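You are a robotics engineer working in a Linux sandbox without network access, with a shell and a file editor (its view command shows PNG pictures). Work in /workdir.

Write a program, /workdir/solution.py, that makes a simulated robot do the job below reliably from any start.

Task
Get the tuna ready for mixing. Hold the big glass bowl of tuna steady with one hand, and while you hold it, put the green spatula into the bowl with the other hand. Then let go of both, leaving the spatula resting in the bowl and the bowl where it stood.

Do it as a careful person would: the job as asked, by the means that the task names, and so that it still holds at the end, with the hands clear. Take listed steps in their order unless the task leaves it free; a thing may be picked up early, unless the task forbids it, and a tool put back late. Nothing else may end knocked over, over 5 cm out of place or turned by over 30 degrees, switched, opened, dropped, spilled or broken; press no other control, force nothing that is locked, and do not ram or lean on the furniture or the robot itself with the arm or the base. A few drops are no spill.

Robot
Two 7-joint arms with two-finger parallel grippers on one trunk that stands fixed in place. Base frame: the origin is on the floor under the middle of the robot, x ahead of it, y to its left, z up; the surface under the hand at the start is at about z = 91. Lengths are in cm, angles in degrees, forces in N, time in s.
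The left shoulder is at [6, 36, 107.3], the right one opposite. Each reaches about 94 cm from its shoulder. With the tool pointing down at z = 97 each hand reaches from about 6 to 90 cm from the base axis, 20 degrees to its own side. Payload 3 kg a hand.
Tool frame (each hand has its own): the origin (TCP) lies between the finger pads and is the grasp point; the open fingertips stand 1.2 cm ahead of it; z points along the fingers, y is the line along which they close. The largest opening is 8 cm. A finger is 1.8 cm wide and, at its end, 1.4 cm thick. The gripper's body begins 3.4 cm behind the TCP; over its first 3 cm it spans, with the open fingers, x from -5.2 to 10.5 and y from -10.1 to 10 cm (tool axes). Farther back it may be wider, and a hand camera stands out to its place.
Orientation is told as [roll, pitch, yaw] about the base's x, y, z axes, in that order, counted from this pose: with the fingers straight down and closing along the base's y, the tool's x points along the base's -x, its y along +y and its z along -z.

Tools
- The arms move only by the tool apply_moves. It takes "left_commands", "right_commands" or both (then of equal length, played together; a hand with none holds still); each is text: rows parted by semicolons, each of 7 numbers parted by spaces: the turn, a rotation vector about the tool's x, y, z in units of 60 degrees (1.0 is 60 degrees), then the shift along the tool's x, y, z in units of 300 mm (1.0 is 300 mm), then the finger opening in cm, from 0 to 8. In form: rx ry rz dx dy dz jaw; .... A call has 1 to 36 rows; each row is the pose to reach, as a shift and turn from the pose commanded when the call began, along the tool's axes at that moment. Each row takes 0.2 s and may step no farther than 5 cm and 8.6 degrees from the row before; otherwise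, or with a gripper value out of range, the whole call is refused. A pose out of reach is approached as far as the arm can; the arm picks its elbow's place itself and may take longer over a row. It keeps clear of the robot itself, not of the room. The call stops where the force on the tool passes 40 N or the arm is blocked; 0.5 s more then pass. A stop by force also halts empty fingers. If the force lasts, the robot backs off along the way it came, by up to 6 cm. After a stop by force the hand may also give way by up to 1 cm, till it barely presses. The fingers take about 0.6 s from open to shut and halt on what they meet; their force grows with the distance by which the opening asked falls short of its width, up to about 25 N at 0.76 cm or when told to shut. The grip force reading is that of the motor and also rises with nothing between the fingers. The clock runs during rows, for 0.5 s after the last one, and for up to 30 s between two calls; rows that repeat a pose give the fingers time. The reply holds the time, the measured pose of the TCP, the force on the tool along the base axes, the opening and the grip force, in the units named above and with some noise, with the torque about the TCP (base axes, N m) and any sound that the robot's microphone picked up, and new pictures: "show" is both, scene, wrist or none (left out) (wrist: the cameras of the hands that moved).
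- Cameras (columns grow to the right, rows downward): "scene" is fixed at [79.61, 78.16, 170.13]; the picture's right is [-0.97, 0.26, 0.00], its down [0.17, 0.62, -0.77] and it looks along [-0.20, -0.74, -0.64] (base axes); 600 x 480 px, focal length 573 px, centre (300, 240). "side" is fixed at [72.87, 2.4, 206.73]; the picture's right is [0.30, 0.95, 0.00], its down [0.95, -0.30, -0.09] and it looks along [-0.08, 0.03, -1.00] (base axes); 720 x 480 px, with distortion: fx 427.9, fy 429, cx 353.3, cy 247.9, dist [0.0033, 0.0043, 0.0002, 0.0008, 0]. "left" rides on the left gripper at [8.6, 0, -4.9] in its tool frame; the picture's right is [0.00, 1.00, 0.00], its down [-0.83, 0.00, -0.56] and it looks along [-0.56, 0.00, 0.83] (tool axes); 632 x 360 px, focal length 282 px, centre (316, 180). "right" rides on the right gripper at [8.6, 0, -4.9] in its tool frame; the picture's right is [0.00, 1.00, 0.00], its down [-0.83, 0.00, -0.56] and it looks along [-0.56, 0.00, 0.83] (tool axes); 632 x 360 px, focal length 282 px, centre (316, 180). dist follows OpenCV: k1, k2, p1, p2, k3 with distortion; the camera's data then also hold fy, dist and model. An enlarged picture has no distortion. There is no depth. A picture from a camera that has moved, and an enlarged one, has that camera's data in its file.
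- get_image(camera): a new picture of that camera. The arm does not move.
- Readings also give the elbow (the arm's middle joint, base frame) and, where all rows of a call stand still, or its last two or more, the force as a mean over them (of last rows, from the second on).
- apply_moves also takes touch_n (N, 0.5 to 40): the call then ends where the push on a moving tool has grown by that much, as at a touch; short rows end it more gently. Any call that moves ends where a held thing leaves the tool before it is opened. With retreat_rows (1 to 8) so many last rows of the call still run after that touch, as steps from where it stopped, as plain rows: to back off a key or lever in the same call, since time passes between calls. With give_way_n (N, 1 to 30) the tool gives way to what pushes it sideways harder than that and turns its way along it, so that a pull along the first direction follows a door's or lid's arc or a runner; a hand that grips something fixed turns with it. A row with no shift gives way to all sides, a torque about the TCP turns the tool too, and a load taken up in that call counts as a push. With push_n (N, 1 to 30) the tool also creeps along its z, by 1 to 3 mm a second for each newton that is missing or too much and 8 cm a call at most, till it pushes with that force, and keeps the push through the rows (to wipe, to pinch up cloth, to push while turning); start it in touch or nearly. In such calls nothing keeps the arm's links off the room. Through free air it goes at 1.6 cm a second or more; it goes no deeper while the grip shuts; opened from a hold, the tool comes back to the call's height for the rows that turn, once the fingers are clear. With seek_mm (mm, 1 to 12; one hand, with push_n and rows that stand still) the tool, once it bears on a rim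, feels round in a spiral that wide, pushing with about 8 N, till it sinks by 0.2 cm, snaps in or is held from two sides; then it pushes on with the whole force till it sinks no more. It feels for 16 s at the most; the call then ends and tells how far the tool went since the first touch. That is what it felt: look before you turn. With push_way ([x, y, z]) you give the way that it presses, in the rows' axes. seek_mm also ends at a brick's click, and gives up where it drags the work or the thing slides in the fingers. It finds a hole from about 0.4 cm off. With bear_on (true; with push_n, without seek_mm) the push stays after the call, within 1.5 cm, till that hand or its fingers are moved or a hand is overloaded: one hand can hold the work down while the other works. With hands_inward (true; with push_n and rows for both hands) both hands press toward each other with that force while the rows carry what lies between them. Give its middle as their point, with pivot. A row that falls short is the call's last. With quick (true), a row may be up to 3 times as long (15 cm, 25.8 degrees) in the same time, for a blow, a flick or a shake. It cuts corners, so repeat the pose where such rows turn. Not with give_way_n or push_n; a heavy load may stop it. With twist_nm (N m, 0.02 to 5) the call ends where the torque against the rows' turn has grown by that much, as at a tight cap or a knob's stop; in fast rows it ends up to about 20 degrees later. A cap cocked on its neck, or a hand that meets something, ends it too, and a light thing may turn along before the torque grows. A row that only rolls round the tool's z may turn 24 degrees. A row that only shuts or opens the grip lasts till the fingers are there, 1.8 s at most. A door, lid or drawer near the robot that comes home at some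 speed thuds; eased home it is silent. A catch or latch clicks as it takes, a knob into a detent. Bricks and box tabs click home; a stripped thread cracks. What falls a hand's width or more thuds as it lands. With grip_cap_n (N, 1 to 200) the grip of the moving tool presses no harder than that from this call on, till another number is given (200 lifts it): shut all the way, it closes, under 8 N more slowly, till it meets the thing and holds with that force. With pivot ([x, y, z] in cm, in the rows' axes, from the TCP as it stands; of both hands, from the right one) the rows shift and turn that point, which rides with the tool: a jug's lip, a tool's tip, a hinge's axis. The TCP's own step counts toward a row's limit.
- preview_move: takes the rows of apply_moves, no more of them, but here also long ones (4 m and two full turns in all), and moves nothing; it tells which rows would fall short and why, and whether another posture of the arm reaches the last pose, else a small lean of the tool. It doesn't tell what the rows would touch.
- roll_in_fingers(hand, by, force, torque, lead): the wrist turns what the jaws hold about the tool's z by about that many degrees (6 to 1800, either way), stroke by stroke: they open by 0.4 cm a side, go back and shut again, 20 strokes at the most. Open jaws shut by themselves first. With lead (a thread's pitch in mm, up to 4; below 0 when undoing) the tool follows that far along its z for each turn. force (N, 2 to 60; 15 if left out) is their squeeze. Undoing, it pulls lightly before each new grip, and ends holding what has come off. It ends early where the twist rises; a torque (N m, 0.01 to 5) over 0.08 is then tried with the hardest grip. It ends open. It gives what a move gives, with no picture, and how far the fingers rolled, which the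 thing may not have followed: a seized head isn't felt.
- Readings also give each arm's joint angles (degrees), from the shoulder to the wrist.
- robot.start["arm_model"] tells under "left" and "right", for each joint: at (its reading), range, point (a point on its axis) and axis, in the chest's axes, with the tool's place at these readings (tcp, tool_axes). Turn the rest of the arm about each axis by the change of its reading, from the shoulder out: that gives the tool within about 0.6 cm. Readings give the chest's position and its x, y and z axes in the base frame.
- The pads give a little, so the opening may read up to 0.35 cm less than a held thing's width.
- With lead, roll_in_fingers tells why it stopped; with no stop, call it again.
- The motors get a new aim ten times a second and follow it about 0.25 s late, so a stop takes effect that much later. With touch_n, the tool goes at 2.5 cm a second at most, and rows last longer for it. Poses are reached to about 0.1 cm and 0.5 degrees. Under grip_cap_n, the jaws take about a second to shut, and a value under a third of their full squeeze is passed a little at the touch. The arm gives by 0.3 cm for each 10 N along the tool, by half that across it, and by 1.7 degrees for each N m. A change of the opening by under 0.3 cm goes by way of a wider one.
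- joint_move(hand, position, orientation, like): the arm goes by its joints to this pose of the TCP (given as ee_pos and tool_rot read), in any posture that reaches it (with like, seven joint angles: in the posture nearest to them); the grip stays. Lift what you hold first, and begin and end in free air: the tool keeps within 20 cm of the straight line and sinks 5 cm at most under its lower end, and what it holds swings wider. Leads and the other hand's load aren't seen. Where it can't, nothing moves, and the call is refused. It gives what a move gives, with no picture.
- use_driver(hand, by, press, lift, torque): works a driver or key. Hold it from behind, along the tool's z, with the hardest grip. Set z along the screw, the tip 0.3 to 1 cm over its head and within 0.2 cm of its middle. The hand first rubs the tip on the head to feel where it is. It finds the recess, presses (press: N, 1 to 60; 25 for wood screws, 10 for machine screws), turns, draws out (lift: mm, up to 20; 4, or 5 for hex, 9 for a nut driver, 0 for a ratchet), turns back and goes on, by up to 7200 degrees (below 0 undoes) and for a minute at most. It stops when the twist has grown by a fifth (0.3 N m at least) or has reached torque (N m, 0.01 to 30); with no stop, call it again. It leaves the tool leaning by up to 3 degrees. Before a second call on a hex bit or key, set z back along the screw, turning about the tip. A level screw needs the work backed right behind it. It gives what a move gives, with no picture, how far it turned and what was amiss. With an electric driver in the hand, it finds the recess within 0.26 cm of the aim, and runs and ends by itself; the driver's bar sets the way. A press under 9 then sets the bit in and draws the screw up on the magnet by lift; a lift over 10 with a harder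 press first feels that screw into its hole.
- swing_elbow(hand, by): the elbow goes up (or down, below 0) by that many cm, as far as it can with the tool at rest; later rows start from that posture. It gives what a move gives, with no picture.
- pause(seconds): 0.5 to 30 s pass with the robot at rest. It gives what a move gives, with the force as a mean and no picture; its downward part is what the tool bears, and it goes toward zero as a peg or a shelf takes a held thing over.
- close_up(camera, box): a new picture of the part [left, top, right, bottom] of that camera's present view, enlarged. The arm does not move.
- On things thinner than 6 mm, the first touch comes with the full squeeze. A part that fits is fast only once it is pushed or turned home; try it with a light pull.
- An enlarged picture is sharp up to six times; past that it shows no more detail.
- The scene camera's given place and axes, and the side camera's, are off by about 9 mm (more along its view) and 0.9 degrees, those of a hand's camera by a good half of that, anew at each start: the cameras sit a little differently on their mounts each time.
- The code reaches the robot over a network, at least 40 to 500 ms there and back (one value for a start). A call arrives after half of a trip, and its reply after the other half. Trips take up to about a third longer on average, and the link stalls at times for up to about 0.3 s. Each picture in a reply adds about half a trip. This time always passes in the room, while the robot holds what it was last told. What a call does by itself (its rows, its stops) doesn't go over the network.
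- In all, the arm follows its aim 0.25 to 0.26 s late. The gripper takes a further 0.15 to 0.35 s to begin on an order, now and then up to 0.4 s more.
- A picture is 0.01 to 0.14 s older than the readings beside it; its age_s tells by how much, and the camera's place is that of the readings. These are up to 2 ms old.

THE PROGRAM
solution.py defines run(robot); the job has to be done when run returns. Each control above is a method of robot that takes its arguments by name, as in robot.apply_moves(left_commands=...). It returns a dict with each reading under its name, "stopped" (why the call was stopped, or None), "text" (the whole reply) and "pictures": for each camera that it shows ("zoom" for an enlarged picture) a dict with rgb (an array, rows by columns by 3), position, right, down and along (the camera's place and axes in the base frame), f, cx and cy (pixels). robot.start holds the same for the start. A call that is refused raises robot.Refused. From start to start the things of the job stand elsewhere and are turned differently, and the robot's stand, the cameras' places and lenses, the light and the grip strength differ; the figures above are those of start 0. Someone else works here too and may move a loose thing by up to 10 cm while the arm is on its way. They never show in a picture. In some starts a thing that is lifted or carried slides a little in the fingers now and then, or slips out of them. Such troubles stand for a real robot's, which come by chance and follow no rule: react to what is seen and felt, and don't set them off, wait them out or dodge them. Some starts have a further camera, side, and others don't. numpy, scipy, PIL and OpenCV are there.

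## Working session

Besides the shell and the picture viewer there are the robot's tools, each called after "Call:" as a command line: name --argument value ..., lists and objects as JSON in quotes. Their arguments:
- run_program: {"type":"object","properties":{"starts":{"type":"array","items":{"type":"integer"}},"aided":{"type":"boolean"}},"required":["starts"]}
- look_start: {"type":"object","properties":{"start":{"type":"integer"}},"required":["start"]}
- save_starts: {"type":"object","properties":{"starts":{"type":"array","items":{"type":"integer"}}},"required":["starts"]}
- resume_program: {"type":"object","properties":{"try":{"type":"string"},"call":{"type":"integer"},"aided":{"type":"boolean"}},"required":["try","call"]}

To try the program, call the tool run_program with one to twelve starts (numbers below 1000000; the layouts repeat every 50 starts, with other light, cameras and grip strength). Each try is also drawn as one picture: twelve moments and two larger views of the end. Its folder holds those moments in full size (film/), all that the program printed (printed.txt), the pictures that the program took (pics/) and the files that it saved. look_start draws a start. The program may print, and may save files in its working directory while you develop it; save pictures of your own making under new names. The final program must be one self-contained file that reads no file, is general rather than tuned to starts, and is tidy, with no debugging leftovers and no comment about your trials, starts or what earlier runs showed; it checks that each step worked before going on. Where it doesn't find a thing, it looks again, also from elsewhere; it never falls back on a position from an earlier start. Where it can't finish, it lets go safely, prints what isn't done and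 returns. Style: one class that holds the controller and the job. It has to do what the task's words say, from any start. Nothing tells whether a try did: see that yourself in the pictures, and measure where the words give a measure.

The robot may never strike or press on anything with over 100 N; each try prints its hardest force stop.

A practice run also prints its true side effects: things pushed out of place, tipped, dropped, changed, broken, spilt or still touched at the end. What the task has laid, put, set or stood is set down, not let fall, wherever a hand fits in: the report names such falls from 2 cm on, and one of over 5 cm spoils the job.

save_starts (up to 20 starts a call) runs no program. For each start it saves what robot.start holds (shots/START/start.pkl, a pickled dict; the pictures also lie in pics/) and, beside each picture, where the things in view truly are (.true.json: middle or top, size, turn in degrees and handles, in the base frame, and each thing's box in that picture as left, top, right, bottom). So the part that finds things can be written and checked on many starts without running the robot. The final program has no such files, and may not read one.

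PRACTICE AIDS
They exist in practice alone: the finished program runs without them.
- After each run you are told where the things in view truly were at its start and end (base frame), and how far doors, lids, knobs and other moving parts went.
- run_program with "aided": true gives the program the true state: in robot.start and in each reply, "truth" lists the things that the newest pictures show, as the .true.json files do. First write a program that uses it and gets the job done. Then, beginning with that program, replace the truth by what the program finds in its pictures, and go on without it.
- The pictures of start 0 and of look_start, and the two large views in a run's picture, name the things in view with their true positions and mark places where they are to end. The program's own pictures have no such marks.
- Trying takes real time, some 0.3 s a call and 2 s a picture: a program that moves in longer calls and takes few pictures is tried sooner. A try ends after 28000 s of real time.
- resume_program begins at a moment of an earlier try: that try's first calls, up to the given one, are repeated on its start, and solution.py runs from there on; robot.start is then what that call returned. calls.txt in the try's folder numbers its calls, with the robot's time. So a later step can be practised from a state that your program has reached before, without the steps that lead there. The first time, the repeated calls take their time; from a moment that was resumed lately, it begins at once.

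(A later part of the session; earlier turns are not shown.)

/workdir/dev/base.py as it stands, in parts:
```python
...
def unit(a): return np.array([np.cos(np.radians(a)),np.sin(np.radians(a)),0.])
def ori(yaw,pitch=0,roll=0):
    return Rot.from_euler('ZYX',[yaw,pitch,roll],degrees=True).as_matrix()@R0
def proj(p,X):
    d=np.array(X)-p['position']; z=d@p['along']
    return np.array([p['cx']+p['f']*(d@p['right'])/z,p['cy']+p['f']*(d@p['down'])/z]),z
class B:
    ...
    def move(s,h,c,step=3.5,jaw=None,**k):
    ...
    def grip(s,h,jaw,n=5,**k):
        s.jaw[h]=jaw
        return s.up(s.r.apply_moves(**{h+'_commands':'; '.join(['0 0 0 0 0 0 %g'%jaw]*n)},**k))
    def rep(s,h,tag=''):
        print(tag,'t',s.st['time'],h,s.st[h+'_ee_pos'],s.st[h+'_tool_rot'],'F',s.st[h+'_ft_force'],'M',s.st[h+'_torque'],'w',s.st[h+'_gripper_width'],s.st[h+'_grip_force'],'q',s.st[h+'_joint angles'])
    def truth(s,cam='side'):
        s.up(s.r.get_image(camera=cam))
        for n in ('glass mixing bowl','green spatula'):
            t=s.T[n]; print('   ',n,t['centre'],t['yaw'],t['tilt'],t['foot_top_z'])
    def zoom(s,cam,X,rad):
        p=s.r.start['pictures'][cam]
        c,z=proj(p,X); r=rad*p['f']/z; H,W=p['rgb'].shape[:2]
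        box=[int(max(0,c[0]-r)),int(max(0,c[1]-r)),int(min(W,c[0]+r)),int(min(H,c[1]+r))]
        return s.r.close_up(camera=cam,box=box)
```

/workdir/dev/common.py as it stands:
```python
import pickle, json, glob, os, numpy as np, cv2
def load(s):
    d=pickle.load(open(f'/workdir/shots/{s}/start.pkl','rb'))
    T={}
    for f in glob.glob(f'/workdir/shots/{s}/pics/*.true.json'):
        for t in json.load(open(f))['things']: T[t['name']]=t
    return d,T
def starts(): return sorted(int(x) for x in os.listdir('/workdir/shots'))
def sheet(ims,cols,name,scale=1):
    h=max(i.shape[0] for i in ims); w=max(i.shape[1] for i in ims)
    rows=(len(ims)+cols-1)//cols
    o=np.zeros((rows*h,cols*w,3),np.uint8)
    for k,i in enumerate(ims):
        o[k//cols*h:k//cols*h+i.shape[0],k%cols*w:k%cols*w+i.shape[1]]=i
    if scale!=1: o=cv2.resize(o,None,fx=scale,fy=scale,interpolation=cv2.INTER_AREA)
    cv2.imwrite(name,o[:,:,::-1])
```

```bash
cd /workdir/runs/003_start0; grep -v '^left_\|^right_\|^chest\|green spat' printed.txt | cut -c1-190| head -50; ls pics | grep png | tr '\n' ' '; cd ../../dev; python3 -c "
from common import *
fs=sorted(glob.glob('../runs/003_start0/pics/*.png'))
fs=[f for f in fs if ('right' in f or 'left' in f or 'zoom' in f) and '000_' not in f]
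print([f[-13:] for f in fs])
ims=[cv2.imread(f)[:,:,::-1] for f in fs]
sheet([ims[i] for i in (0,1,2)]+[i for i,f in zip(ims,fs) if 'left' in f]+[i for i,f in zip(ims,fs) if 'zoom' in f],3,'../view/a.png')"
```

```text
 t 2.3 right [80.7, -18.93, 118.12] [15.1, 0.1, -25.2] F [-0.4, 0.2, 1.3] M [-0.05, -0.04, -0.01] w 8.0 0.0 q [7.9, 41.8, 3.7, 43.6, 9.9, 85.9, 35.7]
at rim 15 t 6.5 right [80.7, -19.01, 101.11] [15.1, -0.1, -25.0] F [0.5, 0.5, -0.9] M [-0.01, -0.03, -0.02] w 4.02 0.2 q [7.6, 38.4, 3.8, 74.1, 11.4, 59.1, 30.3]
cap10 t 10.8 right [80.69, -19.03, 101.12] [14.8, -0.2, -24.7] F [-0.5, 0.0, 0.1] M [-0.14, 0.03, 0.17] w 0.58 10.8 q [7.7, 38.4, 3.8, 74.0, 11.2, 59.2, 30.2]
    glass mixing bowl [85.8, -8.1, 96.3] -58.0 0 [91.0, 101.6]
full t 13.3 right [80.63, -19.0, 101.11] [14.6, 0.0, -24.1] F [-1.3, 1.6, 0.2] M [-0.07, -0.16, 0.34] w 0.53 25.3 q [7.7, 38.7, 3.9, 73.5, 11.0, 60.0, 29.7]
    glass mixing bowl [85.8, -8.1, 96.3] -58.0 0 [91.0, 101.6]
time: 13.3
right joints allow a turn about the tool's z of: [100.0, -260.0]
    glass mixing bowl [85.8, -8.1, 96.3] -58.0 0 [91.0, 101.6]
at rim 5 t 21.9 right [80.73, -18.97, 101.14] [4.8, 0.0, -24.7] F [-0.1, -0.6, 0.3] M [-0.03, 0.01, -0.02] w 4.02 0.2 q [11.6, 43.3, 0.5, 63.6, 3.7, 70.3, 35.6]
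cap10 t 26.3 right [80.73, -18.97, 101.17] [5.2, 0.0, -24.3] F [-0.7, -0.3, -0.2] M [0.24, -0.12, 0.26] w 0.8 16.2 q [11.4, 43.0, 0.7, 64.1, 3.9, 69.7, 35.0]
    glass mixing bowl [85.8, -8.1, 96.3] -58.0 0 [91.0, 101.6]
full t 28.7 right [80.73, -18.97, 101.17] [5.3, -0.1, -24.3] F [-1.6, -0.2, 0.0] M [0.25, -0.31, 0.22] w 0.8 16.5 q [11.4, 43.0, 0.7, 64.2, 3.9, 69.7, 35.0]
    glass mixing bowl [85.8, -8.1, 96.3] -58.0 0 [91.0, 101.6]
    glass mixing bowl [85.8, -8.1, 96.3] -58.0 0 [91.0, 101.6]
at rim 25 t 36.9 right [80.68, -18.94, 101.14] [25.4, 0.3, -25.0] F [0.1, 0.2, 0.9] M [0.0, -0.02, 0.02] w 3.97 0.1 q [2.8, 35.8, 8.4, 81.0, 20.9, 51.0, 22.7]
cap10 t 41.4 right [80.66, -18.99, 101.12] [24.8, 0.1, -24.7] F [-1.3, -2.4, 0.8] M [-0.27, 0.0, 0.22] w 0.84 17.4 q [3.0, 35.9, 8.2, 80.8, 20.3, 51.3, 22.7]
    glass mixing bowl [85.9, -8.0, 96.3] -59.0 0 [91.0, 101.6]
full t 43.9 right [80.66, -18.99, 101.12] [24.8, 0.1, -24.6] F [-1.8, -1.3, -0.3] M [-0.28, 0.04, 0.21] w 0.84 16.7 q [3.0, 35.9, 8.2, 80.8, 20.3, 51.3, 22.7]
    glass mixing bowl [85.9, -8.0, 96.3] -59.0 0 [91.0, 101.6]
    glass mixing bowl [85.9, -8.0, 96.3] -59.0 0 [91.0, 101.6]
at rim 35 t 51.9 right [80.8, -18.95, 101.09] [34.9, 0.1, -25.1] F [0.0, -0.6, 0.7] M [-0.04, 0.01, 0.04] w 4.05 0.0 q [-2.0, 34.7, 13.3, 85.9, 31.2, 44.6, 13.3]
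cap10 t 56.2 right [80.76, -19.01, 101.06] [34.6, 0.0, -24.7] F [-2.5, -3.0, 0.6] M [-0.2, -0.03, 0.14] w 1.15 9.9 q [-2.0, 34.7, 13.2, 85.8, 30.8, 44.9, 13.2]
    glass mixing bowl [85.9, -8.0, 96.3] -59.0 0 [91.0, 101.6]
full t 58.7 right [80.67, -18.84, 101.04] [34.4, -0.3, -24.3] F [-3.9, -0.2, -0.3] M [-0.48, 0.02, 0.32] w 1.06 25.0 q [-1.8, 34.6, 13.2, 85.9, 30.6, 44.7, 13.0]
    glass mixing bowl [86.1, -7.9, 96.3] -60.0 0 [91.0, 101.6]
    glass mixing bowl [86.1, -7.9, 96.3] -61.0 0 [91.0, 101.6]
 t 66.4 left [47.21, 14.71, 114.99] [0.0, -15.3, 63.1] F [-0.5, 0.0, 0.4] M [-0.04, 0.02, 0.01] w 7.99 0.0 q [-2.9, -19.8, 32.0, 125.6, -5.2, 71.6, 92.2]
 t 68.5 left [47.4, 14.54, 94.98] [-0.1, -14.8, 62.9] F [-1.0, -0.5, 0.2] M [-0.01, 0.01, -0.03] w 5.02 0.0 q [-5.9, -3.1, 36.9, 141.4, -18.9, 43.5, 107.8]
STOP stopped in row 11 (left hand): the force on the tool changed by as much as was asked; the commanded pose now lies on the row's line, as far along as the tool got
 t 71.7 left [47.25, 14.8, 92.42] [-0.1, -14.7, 62.8] F [0.3, -1.0, -0.4] M [0.0, -0.02, 0.0] w 5.02 0.1 q [-6.2, 0.4, 36.6, 142.4, -23.4, 40.4, 111.6]
time: 71.7
left joints allow a turn about the tool's z of: [320.0, 0.0]
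stopped in row 11 (left hand): the force on the tool changed by as much as was asked; the commanded pose now lies on the row's line, as far along as the tool got
 t 73.5 left [47.24, 14.68, 92.63] [0.0, -15.2, 63.3] F [-0.9, 0.5, -0.1] M [0.0, -0.01, 0.0] w 5.02 0.1 q [-6.0, 0.3, 36.7, 142.1, -23.7, 41.2, 112.5]
 t 76.1 left [47.29, 14.66, 92.63] [0.0, -15.2, 63.3] F [0.6, 0.0, -0.3] M [-0.04, 0.01, -0.04] w 2.08 24.4 q [-6.0, 0.4, 36.7, 142.0, -23.8, 41.2, 112.5]
    glass mixing bowl [86.1, -7.9, 96.3] -61.0 0 [91.0, 101.6]
 t 78.5 left [47.26, 14.73, 97.64] [0.0, -15.0, 62.8] F [0.6, 0.0, -1.2] M [-0.05, 0.02, -0.03] w 2.08 24.8 q [-4.7, -7.0, 36.0, 140.8, -14.9, 46.9, 104.2]
    glass mixing bowl [86.1, -7.9, 96.3] -61.0 0 [91.0, 101.6]
 t 83.0 left [47.31, 14.72, 97.62] [0.0, -15.0, 62.8] F [-0.4, -1.2, -0.8] M [-0.06, 0.03, -0.01] w 2.08 24.9 q [-4.8, -6.9, 36.0, 140.7, -15.1, 46.9, 104.3]
    glass mixing bowl [86.1, -7.9, 96.3] -61.0 0 [91.0, 101.6]
 t 86.0 left [47.28, 14.72, 107.66] [0.4, 4.9, 63.3] F [-0.4, -0.2, -0.8] M [-0.03, 0.03, 0.01] w 2.08 25.2 q [-0.9, -15.7, 25.0, 133.2, 13.0, 62.4, 80.3]
    glass mixing bowl [86.1, -7.9, 96.3] -61.0 0 [91.0, 101.6]
 t 90.4 left [47.29, 14.74, 107.64] [0.3, 4.9, 63.3] F [0.6, -0.4, -0.4] M [-0.07, 0.03, 0.0] w 2.08 24.8 q [-0.9, -15.6, 25.0, 133.2, 12.9, 62.3, 80.3]
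    glass mixing bowl [86.1, -7.9, 96.3] -61.0 0 [91.0, 101.6]
000_left.png 000_right.png 000_scene.png 000_side.png 001_right.png 003_right.png 005_right.png 006_side.png 009_side.png 010_zoom.png 012_side.png 016_right.png 017_right.png 019_side.png 021_side.png 024_side.png 027_right.png 029_right.png 030_side.png 033_side.png 035_side.png 039_right.png 040_right.png 042_side.png 044_side.png 047_side.png 049_left.png 050_left.png 052_left.png 052_scene.png 053_zoom.png 055_left.png 056_scene.png 057_left.png 058_scene.png 060_scene.png 061_zoom.png 062_left.png 063_scene.png 065_scene.png ['001_right.png', '003_right.png', '005_right.png', '/010_zoom.png', '016_right.png', '017_right.png', '027_right.png', '029_right.png', '039_right.png', '040_right.png', '/049_left.png', '/050_left.png', '/052_left.png', '/053_zoom.png', '/055_left.png', '/057_left.png', '/061_zoom.png', '/062_left.png']
```

View /workdir/view/a.png

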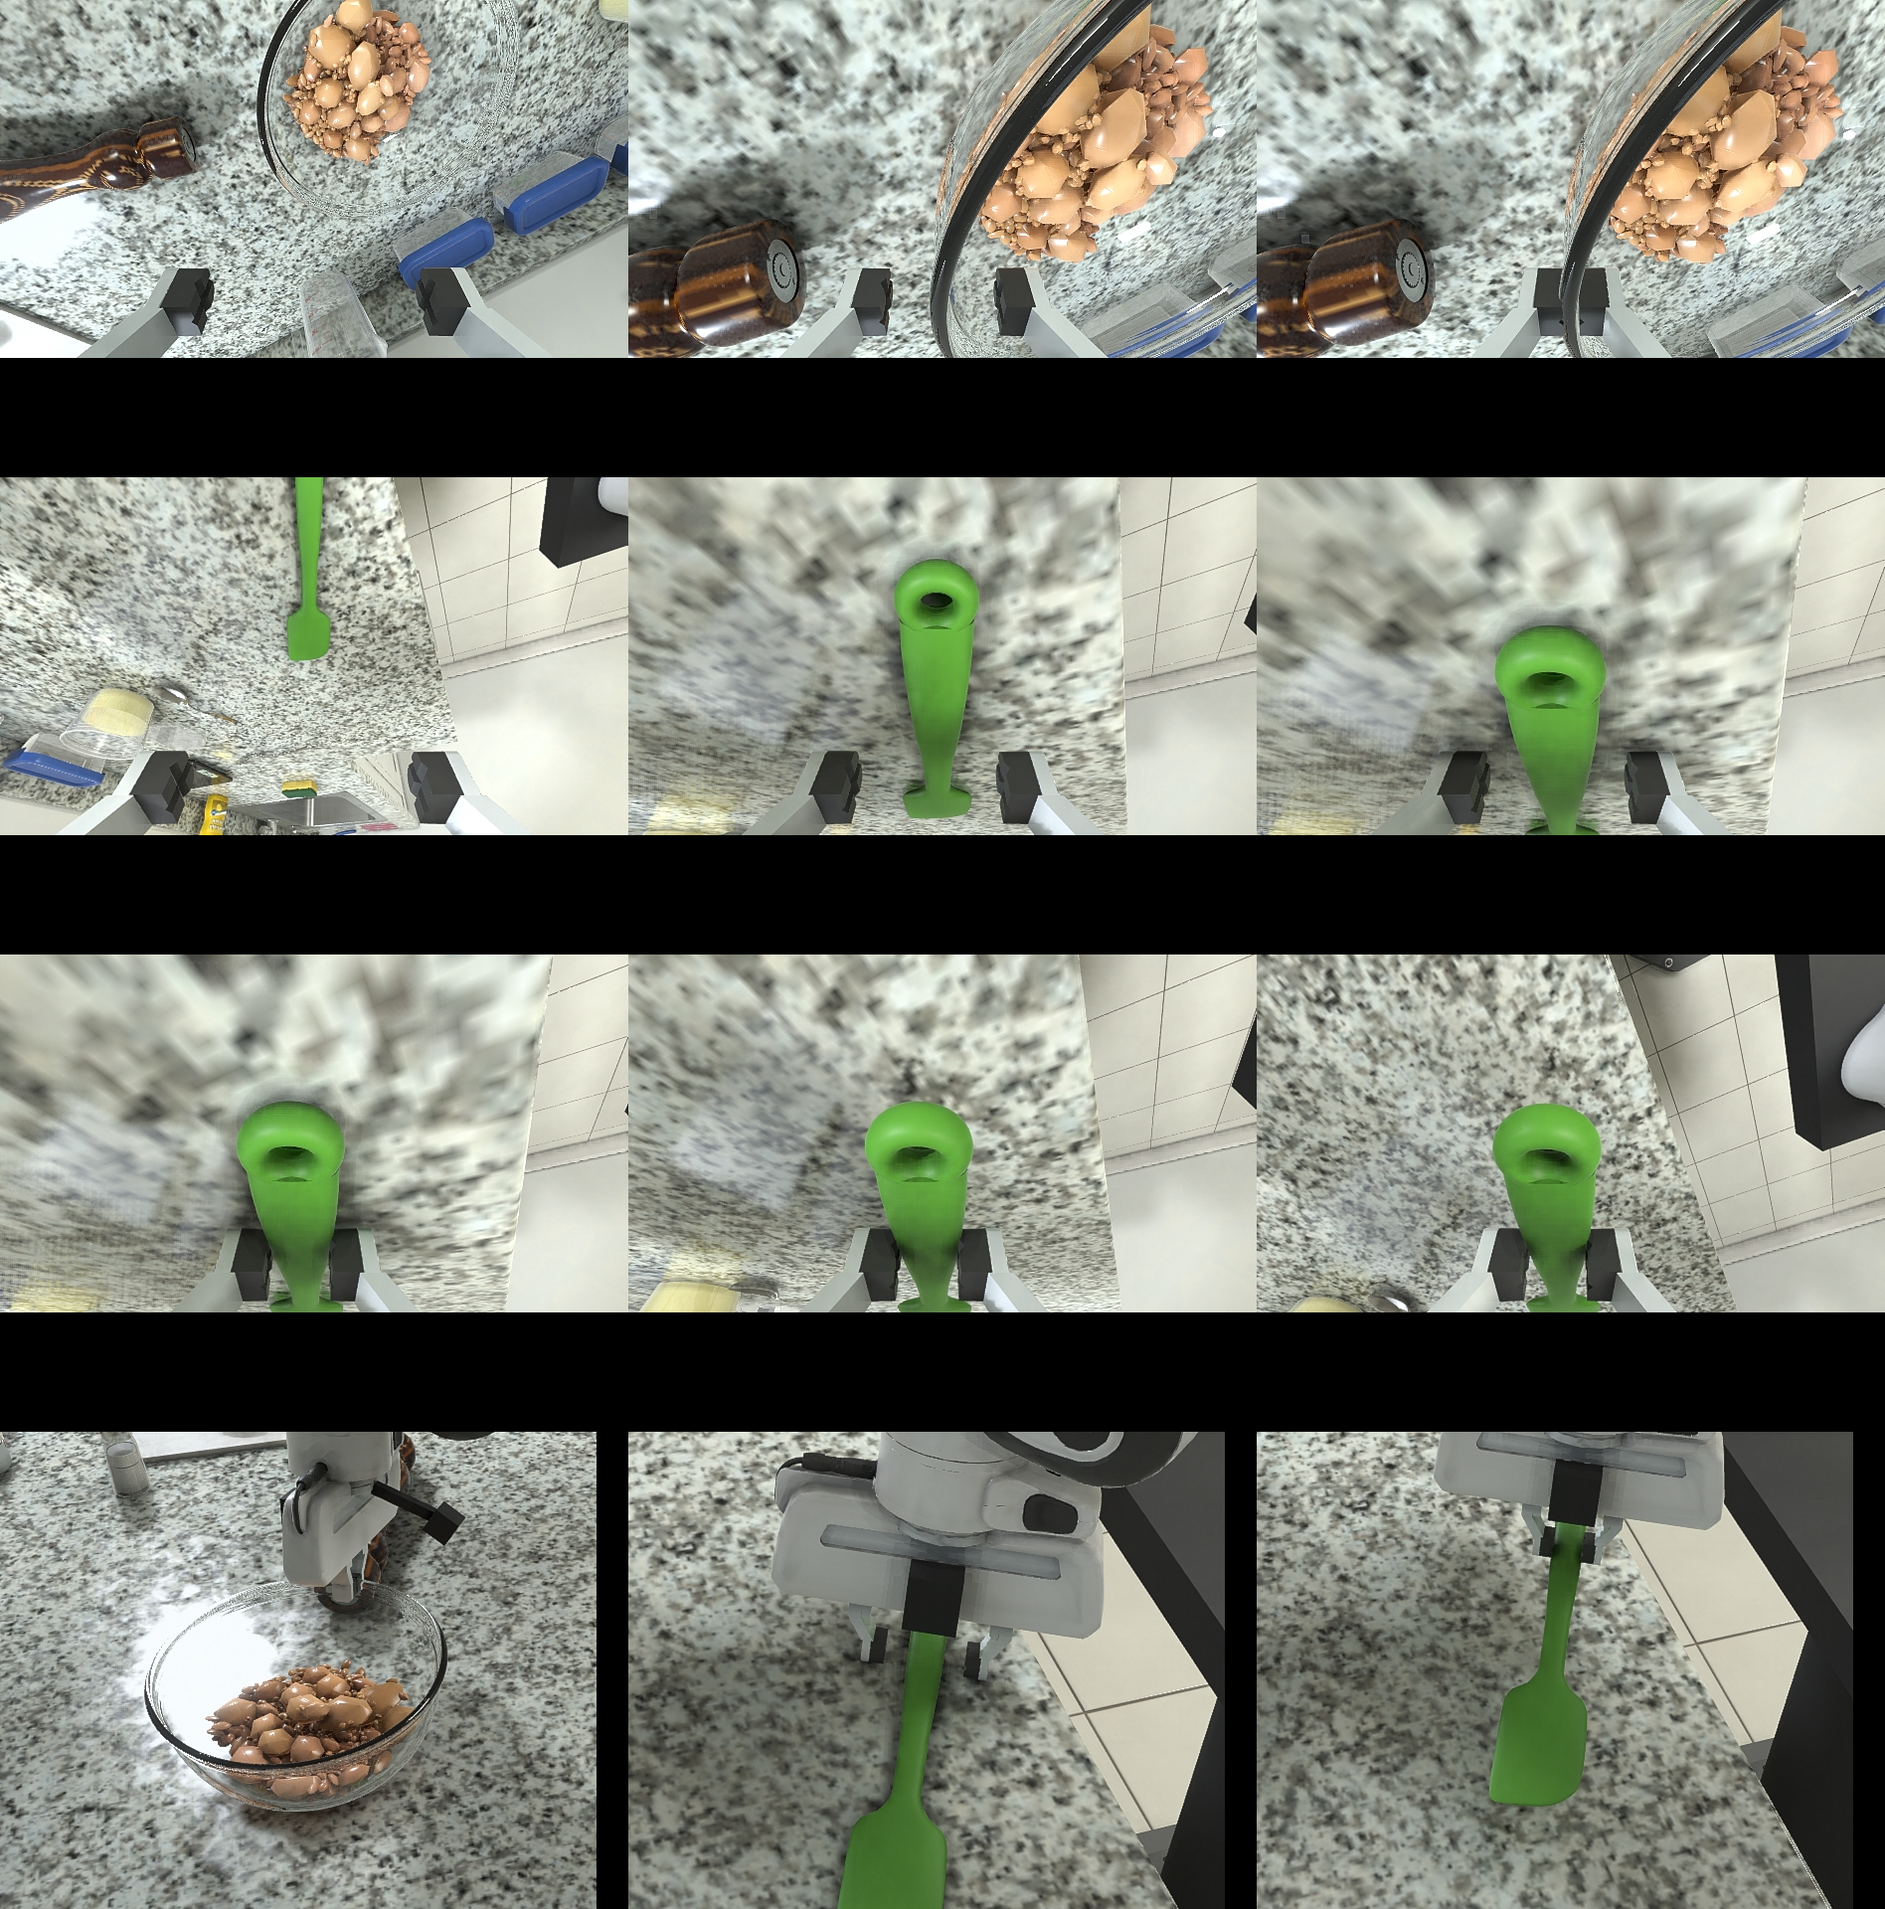

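```bash
cd /workdir; cat dev/base.py - > solution.py <<'E'
def place_cfg(C,phi,slope,roll,d,g=21.5,t=15,up=0):
    S=Rot.from_euler('ZYX',[phi-180,slope,roll],degrees=True).as_matrix()
    Q=np.array([C[0],C[1],101.6])+unit(phi)*12.1
    p=Q+S@np.array([-(g-d),0,0.55+1.05])+[0,0,up]
    R=S@Rot.from_euler('Y',-t,degrees=True).as_matrix()
    return np.r_[p,Rot.from_matrix(R).as_euler('ZYX',degrees=True)]
def run(robot):
    b=B(robot); b.jaw['left']=0
    b.truth()
    C=np.array(b.T['glass mixing bowl']['centre'])
    th=245; u=unit(th)
    c=np.r_[(C+u*12.0)[:2],101.6-0.5,th-270,0,14]
    b.move('right',c+[0,0,4,0,0,0],jaw=4)
    b.move('right',c,touch_n=3)
    b.grip('right',0,6); b.rep('right')
    phi=135
    b.move('left',place_cfg(C,phi,5,0,5,up=4)); b.rep('left'); b.truth('scene')
    b.move('left',place_cfg(C,phi,20,0,12,up=4),show='both'); b.rep('left'); b.truth('scene')
    b.move('left',place_cfg(C,phi,20,0,18,up=4),show='both'); b.rep('left'); b.truth('scene')
    b.zoom('scene',C+[0,0,5],24)
    for up in np.arange(3.5,-0.9,-0.5):
        b.move('left',place_cfg(C,phi,20,0,18,up=up),step=0.25)
        b.up(robot.pause(seconds=1.5)); b.rep('left','up %.1f'%up); b.truth('scene')
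        if b.st['left_ft_force'][2]>3: break
    b.zoom('scene',C+[0,0,5],24)
    b.grip('left',4,6,show='wrist'); b.truth('scene')
    b.zoom('scene',C+[0,0,5],24)
    b.move('left',b.cfg['left']+[-8,4,12,0,-15,0],show='wrist'); b.truth('scene')
    b.grip('right',4,5)
    b.move('right',c+[-8,-5,14,0,0,0],show='wrist')
    b.up(robot.pause(seconds=5)); b.truth()
    b.zoom('scene',C+[0,0,5],24);b.zoom('side',C+[0,0,5],24)
E
tail -3 runs/003_start0/calls.txt
```

```text
52 86.4 s get_image
53 90.4 s pause
54 90.7 s get_image
```

Call:
resume_program --try "003_start0" --call 54 --aided true

```text
start 0: the program crashed; ended at 164 s after 49 calls; force stops 0; side effects: none; picture: runs/004_start0/film.png
truly, at the start (base frame, cm): glass mixing bowl middle [85.8, -8.1, 96.3], turned -58.0 degrees; green spatula middle [50.7, 21.4, 91.5], turned 63.0 degrees; pepper mill middle [77.8, -38.8, 94.1], turned -17.0 degrees
truly, at the end (base frame, cm): glass mixing bowl middle [86.2, -7.8, 96.3], turned -61.0 degrees; green spatula middle [80.1, -1.9, 100.4], turned -42.0 degrees; pepper mill middle [77.8, -38.8, 94.1], turned -17.0 degrees; head of the pepper mill middle [73.6, -52.4, 94.1], turned to 0.0 degrees (shut 0.0, open 360.0); mayonnaise spoon middle [80.0, 37.0, 91.9], turned -82.0 degrees; tub of fresh mayonnaise middle [92.0, 30.0, 95.1], turned -90.0 degrees
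truly, parts that move: head of the pepper mill turns from 0 (shut) to 360 (open) degrees: 0 at the start, 0 to 0 on the way, 0 at the end; grind nut of the pepper mill turns from 0 (shut) to 270 (open) degrees: 135 at the start, 135 to 135 on the way, 135 at the end
6 q [21.2, 58.4, 16.9, 26.5, -16.2, 100.9, -16.7]
    glass mixing bowl [86.2, -7.8, 96.3] -61.0 0 [91.0, 101.6]
    green spatula [78.9, -0.9, 103.7] -45.0 24 [97.4, 109.9]
up 1.5 t 127.8 left [74.41, 3.55, 107.38] [-0.2, 4.9, -44.6] F [0.3, -0.4, -1.2] M [0.05, 0.05, -0.03] w 2.06 25.2 q [21.3, 59.4, 16.8, 25.3, -15.7, 101.0, -16.3]
    glass mixing bowl [86.2, -7.8, 96.3] -61.0 0 [91.0, 101.6]
    green spatula [79.1, -1.0, 103.2] -44.0 24 [97.0, 109.4]
up 1.0 t 132.4 left [74.62, 3.27, 106.52] [0.3, 5.0, -45.1] F [-0.9, -0.3, -0.5] M [0.03, 0.05, 0.0] w 2.06 25.2 q [23.1, 60.7, 11.6, 23.7, -12.0, 100.7, -17.5]
    glass mixing bowl [86.2, -7.8, 96.3] -61.0 0 [91.0, 101.6]
    green spatula [79.2, -1.3, 102.3] -44.0 25 [96.0, 108.6]
up 0.5 t 137.4 left [74.96, 3.02, 105.53] [0.2, 4.4, -45.0] F [-1.1, 0.2, -0.4] M [0.03, 0.04, 0.02] w 2.06 24.6 q [25.8, 56.7, 0.5, 32.0, -2.0, 95.4, -19.0]
    glass mixing bowl [86.2, -7.8, 96.3] -61.0 0 [91.0, 101.6]
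    green spatula [79.6, -1.6, 101.4] -45.0 24 [95.1, 107.6]
up 0.0 t 141.6 left [74.88, 3.02, 105.25] [-0.1, 4.9, -45.1] F [0.5, -0.6, -1.7] M [0.03, 0.02, 0.0] w 2.06 24.7 q [25.8, 61.5, 0.7, 23.7, -2.1, 99.5, -19.1]
    glass mixing bowl [86.2, -7.8, 96.3] -61.0 0 [91.0, 101.6]
    green spatula [79.5, -1.5, 101.0] -45.0 25 [94.6, 107.4]
up -0.5 t 146.0 left [75.11, 2.93, 104.65] [-0.1, 4.7, -45.0] F [0.0, -0.6, 1.6] M [-0.02, -0.07, 0.0] w 2.06 25.1 q [25.8, 60.2, 0.6, 27.0, -2.0, 97.3, -19.1]
    glass mixing bowl [86.2, -7.8, 96.3] -61.0 0 [91.0, 101.6]
    green spatula [79.9, -1.9, 101.0] -45.0 21 [95.5, 106.4]
    glass mixing bowl [86.2, -7.8, 96.3] -61.0 0 [91.0, 101.6]
    green spatula [80.1, -1.8, 100.4] -42.0 28 [93.2, 107.7]
    glass mixing bowl [86.2, -7.8, 96.3] -61.0 0 [91.0, 101.6]
    green spatula [80.1, -1.9, 100.4] -42.0 28 [93.2, 107.7]
    glass mixing bowl [86.2, -7.8, 96.3] -61.0 0 [91.0, 101.6]
    green spatula [80.1, -1.9, 100.4] -42.0 28 [93.2, 107.7]
Traceback (most recent call last):
  File "solution.py", line 85, in run
    b.zoom('scene',C+[0,0,5],24);b.zoom('side',C+[0,0,5],24)
                                 ~~~~~~^^^^^^^^^^^^^^^^^^^^^
  File "solution.py", line 50, in zoom
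    p=s.r.start['pictures'][cam]
      ~~~~~~~~~~~~~~~~~~~~~^^^^^
KeyError: 'side'
```

```bash
cd /workdir/runs/004_start0; grep -v 'glass mix' printed.txt | cut -c1-170| head -24; cd ../../dev; python3 -c "
from common import *
fs=sorted(glob.glob('../runs/004_start0/pics/*.png'))
fs=[f for f in fs if ('right' in f or 'left' in f or 'zoom' in f) and '000_' not in f]
fs=[f for f in fs if 'zoom' in f][-4:]+[f for f in fs if 'zoom' not in f][-5:]
print([f[-13:] for f in fs])
ims=[cv2.imread(f)[:,:,::-1] for f in fs]
sheet(ims,3,'../view/a.png',0.85)"
```

```text
    green spatula [50.3, 20.7, 103.8] 64.0 21 [98.2, 109.5]
 t 98.0 right [81.03, -18.73, 101.17] [14.2, -0.3, -24.0] F [-3.0, -1.1, -0.2] M [0.08, -0.19, 0.36] w 0.46 24.8 q [7.9, 39.7, 4.0, 71.7, 10.2, 60.7, 30.3]
 t 102.0 left [66.05, 12.15, 108.67] [0.2, -10.3, -45.1] F [-0.5, 0.1, -1.3] M [0.01, 0.01, 0.03] w 2.06 24.9 q [-2.3, 12.4, 24.8, 104.1, -1.5, 55.1, -22.7]
    green spatula [71.3, 6.9, 106.7] -45.0 7 [104.4, 108.9]
 t 103.9 left [71.61, 6.56, 110.39] [-0.1, 5.0, -45.1] F [-0.6, 0.5, 1.0] M [0.02, 0.0, 0.01] w 2.06 25.0 q [11.9, 39.4, 21.9, 57.5, -14.9, 90.2, -14.8]
    green spatula [76.3, 1.9, 106.2] -45.0 23 [100.3, 112.2]
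 t 106.2 left [73.98, 4.1, 108.93] [-0.1, 5.3, -45.2] F [-0.5, 0.4, 0.1] M [0.0, 0.07, 0.02] w 2.06 25.4 q [20.2, 58.3, 20.3, 25.2, -18.8, 102.8, -16.7]
    green spatula [78.7, -0.5, 104.9] -45.0 23 [98.9, 110.9]
up 3.5 t 111.1 left [74.2, 3.94, 108.68] [0.2, 4.8, -44.7] F [-0.1, 0.0, -0.5] M [0.0, 0.04, -0.03] w 2.06 25.2 q [20.4, 56.5, 17.3, 28.8, -15.9, 100.4, -16.2]
    green spatula [78.9, -0.7, 104.7] -44.0 23 [98.7, 110.7]
up 3.0 t 115.2 left [74.2, 3.88, 108.44] [-0.2, 4.9, -45.1] F [-0.6, -0.5, -1.0] M [0.03, 0.03, 0.07] w 2.06 24.8 q [20.9, 58.5, 17.6, 25.2, -16.2, 101.9, -16.9]
    green spatula [78.9, -0.8, 104.4] -45.0 23 [98.4, 110.4]
up 2.5 t 119.4 left [74.3, 3.8, 108.15] [-0.2, 4.8, -45.1] F [-0.4, -0.5, -1.0] M [0.06, 0.03, 0.01] w 2.06 25.3 q [20.9, 58.2, 17.2, 26.3, -15.9, 101.2, -16.8]
    green spatula [78.9, -0.9, 104.1] -45.0 24 [98.0, 110.2]
up 2.0 t 123.6 left [74.29, 3.67, 107.79] [0.2, 5.1, -45.1] F [0.9, -1.4, -0.6] M [0.02, 0.01, 0.01] w 2.06 24.6 q [21.2, 58.4, 16.9, 26.5, -16.2, 100.9, -16.7]
    green spatula [78.9, -0.9, 103.7] -45.0 24 [97.4, 109.9]
up 1.5 t 127.8 left [74.41, 3.55, 107.38] [-0.2, 4.9, -44.6] F [0.3, -0.4, -1.2] M [0.05, 0.05, -0.03] w 2.06 25.2 q [21.3, 59.4, 16.8, 25.3, -15.7, 101.0, -16.3]
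    green spatula [79.1, -1.0, 103.2] -44.0 24 [97.0, 109.4]
up 1.0 t 132.4 left [74.62, 3.27, 106.52] [0.3, 5.0, -45.1] F [-0.9, -0.3, -0.5] M [0.03, 0.05, 0.0] w 2.06 25.2 q [23.1, 60.7, 11.6, 23.7, -12.0, 100.7, -17.5]
    green spatula [79.2, -1.3, 102.3] -44.0 25 [96.0, 108.6]
up 0.5 t 137.4 left [74.96, 3.02, 105.53] [0.2, 4.4, -45.0] F [-1.1, 0.2, -0.4] M [0.03, 0.04, 0.02] w 2.06 24.6 q [25.8, 56.7, 0.5, 32.0, -2.0, 95.4, -19.0]
    green spatula [79.6, -1.6, 101.4] -45.0 24 [95.1, 107.6]
up 0.0 t 141.6 left [74.88, 3.02, 105.25] [-0.1, 4.9, -45.1] F [0.5, -0.6, -1.7] M [0.03, 0.02, 0.0] w 2.06 24.7 q [25.8, 61.5, 0.7, 23.7, -2.1, 99.5, -19.1]
    green spatula [79.5, -1.5, 101.0] -45.0 25 [94.6, 107.4]
['/081_zoom.png', '/109_zoom.png', '/112_zoom.png', '/120_zoom.png', '/077_left.png', '/079_left.png', '/110_left.png', '/113_left.png', '116_right.png']
```

View /workdir/view/a.png

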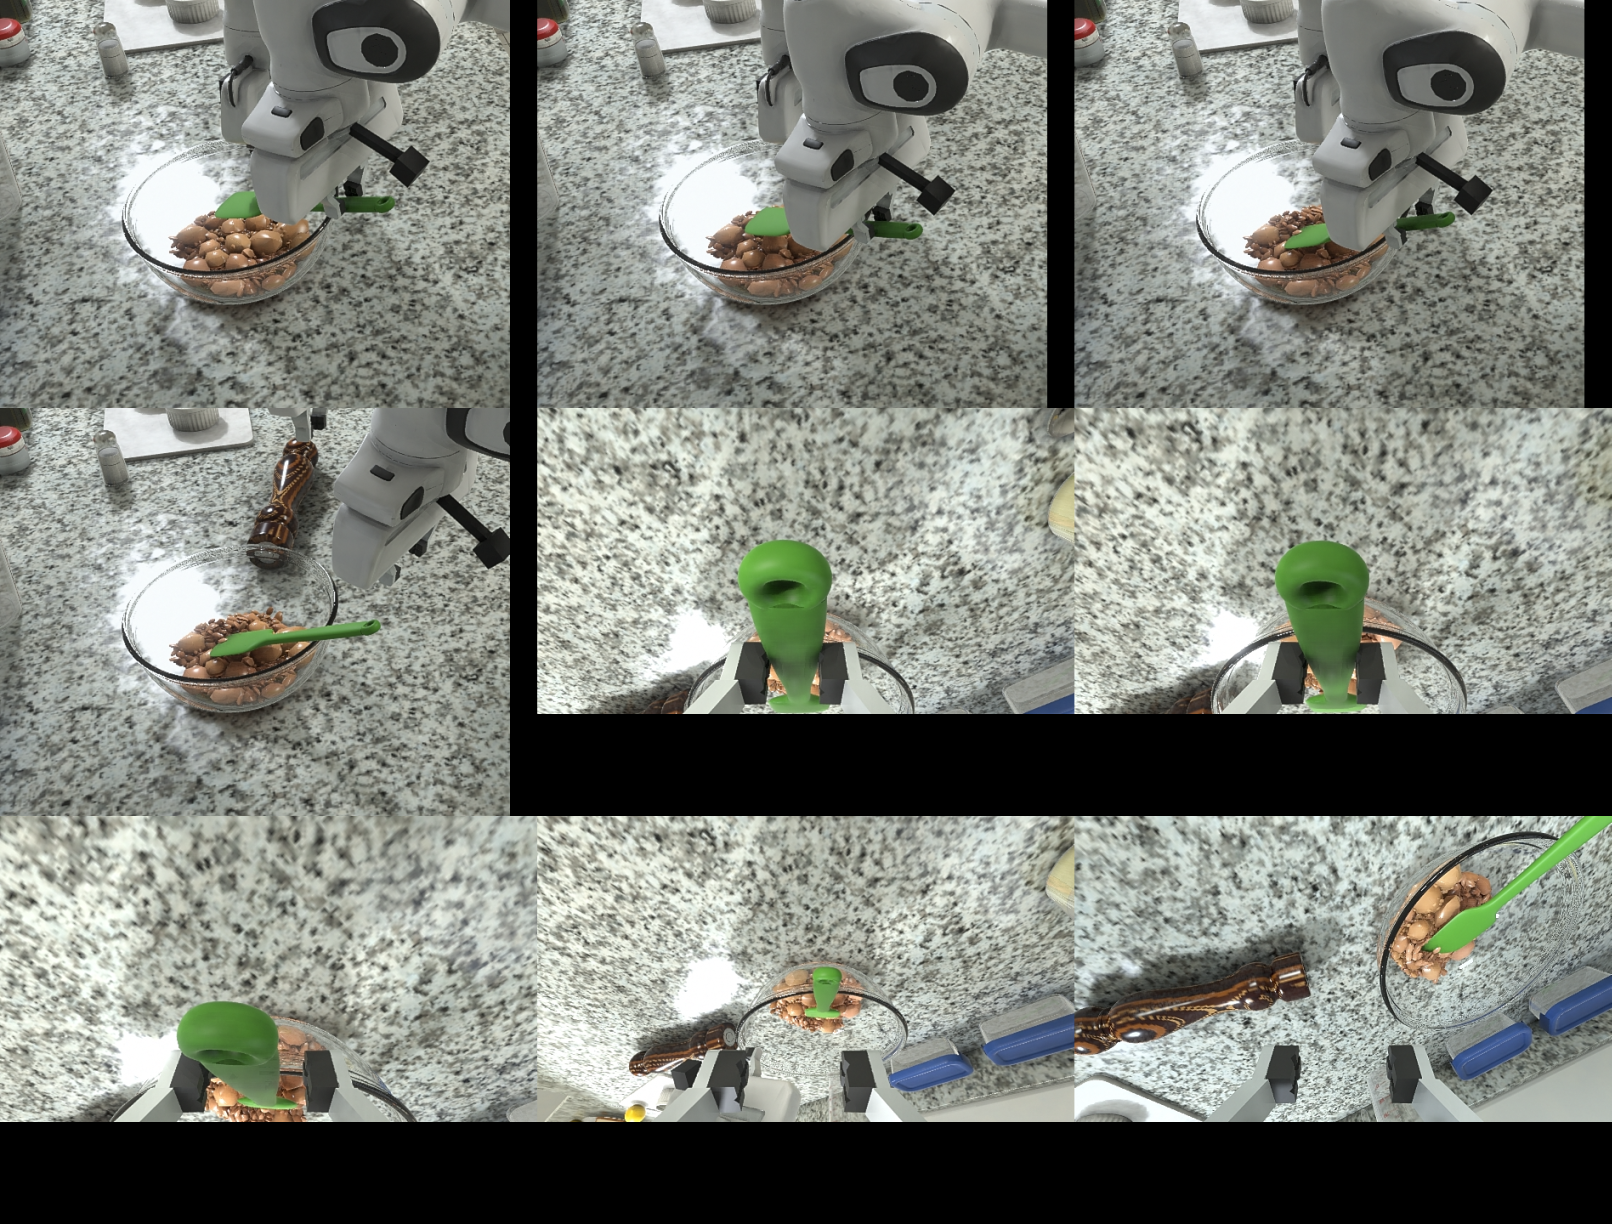

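```bash
cd /workdir/dev; cat > vis.py <<'E'
import numpy as np, cv2
from scipy.spatial.transform import Rotation as Rot
from scipy.optimize import least_squares
from scipy import ndimage
COUNTER=91.0
HANDS=('left','right')

class View:
    def __init__(self, name, pic, mounts):
        self.name, self.mounts = name, mounts
        self.f=np.array([pic['f'], pic.get('fy', pic['f'])]); self.c=np.array([pic['cx'],pic['cy']])-0.5
        self.rgb=np.asarray(pic['rgb'])
        if pic.get('dist') is not None:
            K=np.array([[self.f[0],0,self.c[0]],[0,self.f[1],self.c[1]],[0,0,1]])
            self.rgb=cv2.undistort(self.rgb,K,np.asarray(pic['dist'],float))
        self.given=np.array(pic['position'],float), np.array([pic['right'],pic['down'],pic['along']],float).T
        self.size=np.array(self.rgb.shape[1::-1])
    def pose(self, mount=None):
        m=self.mounts[self.name] if mount is None else mount
        p,R=self.given
        return p+R@m[:3], R@Rot.from_rotvec(m[3:],degrees=True).as_matrix()
    def project(self,X):
        p,R=self.pose()
        q=(X-p)@R; z=np.maximum(q[...,2],1e-3)
        return self.c+self.f*q[...,:2]/z[...,None], z
    def hit(self,uv,z,mount=None):
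        p,R=self.pose(mount)
        d=np.concatenate([(uv-self.c)/self.f,np.ones(uv.shape[:-1]+(1,))],-1)@R.T
        return p+d*((z-p[2])/np.minimum(d[...,2],-1e-3))[...,None]
    def sample(self,img,X):
        uv,z=self.project(X)
        ok=(uv>1).all(-1)&(uv<self.size-2).all(-1)&(z>2)
        uv=np.where(ok[...,None],uv,0).astype(np.float32)
        out=cv2.remap(img,uv.reshape(-1,uv.shape[-2],2),None,cv2.INTER_LINEAR).reshape(ok.shape)
        return out*ok, ok

STEP=0.25
def grid(z,step):
    x,y=np.meshgrid(np.arange(25,120,step),np.arange(-75,75,step),indexing='ij')
    return np.stack([x,y,np.full_like(x,z)],-1)
G=grid(COUNTER,STEP)
def pattern(v):
    g=cv2.cvtColor(v.rgb,cv2.COLOR_RGB2GRAY).astype(np.float32)
    flat,ok=v.sample(g,G)
    ok=cv2.erode(ok.astype(np.uint8),np.ones((9,9),np.uint8))>0
    v.pat=(cv2.GaussianBlur(flat,(0,0),1.0)-cv2.GaussianBlur(flat,(0,0),4))*ok; v.ok=ok
    v.pix=v.project(G)[0].astype(np.float32)
def match(a,b,half=14,reach=16):
    out=[]
    for i in range(half+reach,G.shape[0]-half-reach,20):
        for j in range(half+reach,G.shape[1]-half-reach,20):
            w=np.s_[i-half:i+half+1,j-half:j+half+1]
            if not(a.ok[w].all() and b.ok[w].all()) or a.pat[w].std()<3: continue
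            s=cv2.matchTemplate(b.pat[i-half-reach:i+half+reach+1,j-half-reach:j+half+reach+1],a.pat[w],cv2.TM_CCOEFF_NORMED)
            k,l=np.unravel_index(s.argmax(),s.shape)
            if s[k,l]<0.65 or not(0<k<2*reach and 0<l<2*reach): continue
            dk=(s[k+1,l]-s[k-1,l])/(2*(2*s[k,l]-s[k+1,l]-s[k-1,l])); dl=(s[k,l+1]-s[k,l-1])/(2*(2*s[k,l]-s[k,l+1]-s[k,l-1]))
            out.append([*a.pix[i,j],*cv2.getRectSubPix(np.ascontiguousarray(b.pix[...,0]),(1,1),(j+l-reach+dl,i+k-reach+dk))[0],*cv2.getRectSubPix(np.ascontiguousarray(b.pix[...,1]),(1,1),(j+l-reach+dl,i+k-reach+dk))[0]])
    return np.array(out,float).reshape(-1,4)
def solve(mounts,pairs):
    names=list(mounts)
    sig=np.concatenate([[.3,.3,.3,.35,.35,.35] if n in HANDS else [.6,.6,.9,.6,.6,.6] for n in names])
    def res(x):
        m=dict(zip(names,x.reshape(-1,6)))
        e=np.concatenate([(a.hit(uv[:,:2],COUNTER,m[a.name])-b.hit(uv[:,2:],COUNTER,m[b.name]))[:,:2].ravel() for a,b,uv in pairs])
        return e
    x=np.concatenate([mounts[n] for n in names])
    for sc in (2,1,.5,.25,.15,.1,.1):
        e=res(x); J=np.stack([(res(x+1e-3*d)-e)/1e-3 for d in np.eye(len(x))],1)
        w=np.repeat(1/(1+(e.reshape(-1,2)**2).sum(1)/sc**2)**2,2)/0.2**2
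        x=x-np.linalg.solve(J.T@(J*w[:,None])+np.diag(sig**-2.),J.T@(w*e)+x/sig**2)
    for n,m in zip(names,x.reshape(-1,6)): mounts[n]=m
    return np.linalg.norm(res(x).reshape(-1,2),axis=1)
def green(v):
    hsv=cv2.cvtColor(v.rgb,cv2.COLOR_RGB2HSV)
    return ((hsv[...,0]>33)&(hsv[...,0]<70)&(hsv[...,1]>90)&(hsv[...,2]>40)).astype(np.float32)
E
cat > t_cal.py <<'E'
from common import *
from vis import *
import time, itertools
np.set_printoptions(precision=2,suppress=True,linewidth=200)
def spat(v):
    g=grid(91.55,.1); m,ok=v.sample(green(v),g)
    n,lab,st,_=cv2.connectedComponentsWithStats((m>.5).astype(np.uint8))
    if n<2: return None
    P=g[lab==1+st[1:,4].argmax()][:,:2]; c=P.mean(0); u=np.linalg.svd(P-c,full_matrices=False)[2][0]; s=(P-c)@u
    if abs(np.ptp(s)-27.9)>1.2: return None
    return c+u*(s.max()+s.min())/2
for s in starts():
    d,T=load(s); mounts={n:np.zeros(6) for n in d['pictures']}
    V=[View(n,p,mounts) for n,p in d['pictures'].items()]
    tr=np.array(T['green spatula']['centre'][:2])
    b=[spat(v) for v in V]
    t=time.time()
    for v in V: pattern(v)
    pairs=[(a,b_,match(a,b_)) for a,b_ in itertools.combinations(V,2)]
    e=solve(mounts,pairs); t=time.time()-t
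    a=[spat(v) for v in V]
    print(s,[len(p[2]) for p in pairs],'med %.2f t %.1f'%(np.median(e),t),*[f'{v.name} {x-tr}->{y-tr}' for v,x,y in zip(V,b,a) if x is not None and y is not None])
E
python3 t_cal.py
```

```text
0 [119, 113, 188, 86, 136, 187] med 0.02 t 0.4 scene [-0.2  -0.86]->[ 0.16 -0.06] left [ 0.3  -0.64]->[ 0.17 -0.19] side [-0.04  0.26]->[ 0.26 -0.13]
1 [92, 121, 181, 79, 146, 128] med 0.02 t 0.3 scene [0.53 0.4 ]->[ 0.02 -0.15] side [-0.03 -0.17]->[-0.23  0.18]
2 [52, 25, 74, 64, 97, 99] med 0.03 t 0.2 scene [ 2.8 -0.8]->[0.74 0.17] side [-0.42  0.14]->[0.17 0.25]
3 [95, 66, 117, 73, 113, 103] med 0.02 t 0.3
4 [72, 92, 134, 108, 108, 117] med 0.02 t 0.3 scene [-0.39 -0.6 ]->[-0.29 -0.17]
5 [96, 93, 178, 80, 160, 126] med 0.02 t 0.3 scene [-0.28 -0.67]->[-0.32  0.03] right [-1.12  0.95]->[-0.42  0.1 ] left [0.33 0.68]->[-0.04  0.85] side [ 0.81 -0.55]->[-0.33  0.11]
6 [65, 45, 96, 75, 80, 103] med 0.03 t 0.3 scene [0.38 1.37]->[0.54 0.36] side [0.64 0.17]->[0.45 0.41]
7 [54, 95, 93, 87, 83, 109] med 0.02 t 0.3 scene [1.81 1.82]->[-0.29  0.  ] right [-0.04 -0.09]->[0.08 0.16] side [-1.39  0.19]->[-0.31  0.09]
8 [115, 92, 190, 82, 131, 158] med 0.02 t 0.3 scene [ 1.07 -2.15]->[ 0.36 -0.13] left [ 0.31 -0.5 ]->[ 0.27 -0.22] side [-0.44  0.34]->[ 0.34 -0.17]
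9 [93, 116, 239, 70, 134, 134] med 0.02 t 0.3 scene [-0.89  1.4 ]->[ 0.01 -0.02] side [-0.19 -0.25]->[0.12 0.25]
10 [44, 27, 33, 90, 55, 75] med 0.03 t 0.3 scene [ 1.92 -1.19]->[ 0.64 -0.1 ] side [0.14 1.21]->[ 0.47 -0.04]
11 [102, 42, 128, 62, 157, 82] med 0.03 t 0.3 side [-0.02 -1.09]->[ 0.08 -0.07]
12 [93, 120, 149, 79, 95, 114] med 0.02 t 0.3 scene [-1.61 -1.19]->[0.12 0.09] side [ 0.09 -0.66]->[0.06 0.11]
13 [50, 63, 63, 49, 63, 129] med 0.02 t 0.3 scene [1.46 2.91]->[-0.13 -0.09] side [ 0.76 -0.7 ]->[-0.09 -0.05]
14 [92, 84, 168, 49, 85, 131] med 0.02 t 0.3 scene [ 0.16 -0.67]->[ 0.37 -0.46] left [-0.02 -0.89]->[ 0.24 -0.52] side [-0.52 -1.61]->[ 0.18 -0.59]
15 [81, 47, 56, 77, 70, 111] med 0.02 t 0.3 scene [-1.36 -0.22]->[ 0.22 -0.23] side [-0.86 -0.46]->[ 0.17 -0.31]
16 [101, 62, 145, 95, 116, 60] med 0.02 t 0.3 scene [-1.69  2.2 ]->[0.35 0.02] left [0.72 0.04]->[ 0.22 -0.01] side [0.15 0.96]->[0.3  0.02]
17 [19, 80, 115, 95, 127, 186] med 0.02 t 0.3 scene [ 3.   -0.65]->[ 0.14 -0.09] side [-0.14  0.76]->[ 0.13 -0.04]
18 [83, 46, 154, 68, 102, 132] med 0.02 t 0.3 scene [-0.43  0.72]->[-0.17  0.26] left [0.08 0.87]->[0.32 0.45] side [-0.2   0.16]->[-0.13  0.2 ]
19 [34, 104, 181, 79, 110, 125] med 0.02 t 0.3 scene [ 0.12 -2.78]->[-0.14 -0.09] left [-0.35  0.21]->[-0.17 -0.05] side [-0.1  -1.16]->[-0.11 -0.08]
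```

```bash
cd /workdir/dev; cat > t_hand.py <<'E'
from common import *
from vis import *
from base import ori
import itertools
d,T=load(0); mounts={n:np.zeros(6) for n in d['pictures']}
V=[View(n,p,mounts) for n,p in d['pictures'].items()]
for v in V: pattern(v)
solve(mounts,[(a,b_,match(a,b_)) for a,b_ in itertools.combinations(V,2)])
def ld(f,name):
    j=json.load(open(f[:-4]+'.json')); j['rgb']=cv2.imread(f)[:,:,::-1].copy(); return View(name,j,mounts)
S=[(0,y,-5.8,3.0) for y in(-7.6,-4,0,4,7.6)]+[(0,y,-8.6,2.8) for y in (-7.6,7.6)]+[(-3.5,0,-5.2,2.2),(9.3,0,-5.9,2.1),(5.5,0,-8.5,1.3),(0,0,-12,4.8),(0,0,-17,5),(0,0,-23,5.5),(0,0,-28,5)]
S=np.array(S); ims=[]
for f,p,r in [('../runs/003_start0/pics/010_zoom.png',[80.63,-19,101.11],[-24.1,0,14.6]),('../runs/003_start0/pics/053_zoom.png',[47.25,14.8,92.42],[62.8,-14.7,0]),('../runs/004_start0/pics/109_zoom.png',[75.11,2.93,104.65],[-45,4.7,0])]:
    v=ld(f,'scene'); im=v.rgb.copy()
    uv,z=v.project(np.array(p)+S[:,:3]@ori(*r).T)
    for (a,b),zz,s in zip(uv,z,S): cv2.circle(im,(int(a),int(b)),int(s[3]*v.f[0]/zz),(255,0,0),1)
    ims.append(im)
# unrolled rim
a=np.radians(np.arange(0,360,.6)); rr=np.arange(10,14,.04)
un=[]
for f,n,C in [('../runs/002_start0/pics/001_zoom.png','scene',(85.8,-8.1)),('../runs/002_start0/pics/003_zoom.png','side',(85.8,-8.1)),('../runs/003_start0/pics/001_right.png','right',(85.8,-8.1)),('../runs/003_start0/pics/003_right.png','right',(85.8,-8.1))]:
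    v=ld(f,n); X=np.stack([C[0]+rr[:,None]*np.cos(a),C[1]+rr[:,None]*np.sin(a),np.full((len(rr),len(a)),101.3)],-1)
    im=np.stack([v.sample(np.ascontiguousarray(v.rgb[...,k]),X)[0] for k in range(3)],-1); im[50,::8]=(255,0,0); im[-2:]=255; un.append(im)
ims.append(np.vstack(un))
sheet(ims,2,'../view/a.png')
E
python3 t_hand.py
```

```text
(no output)
```

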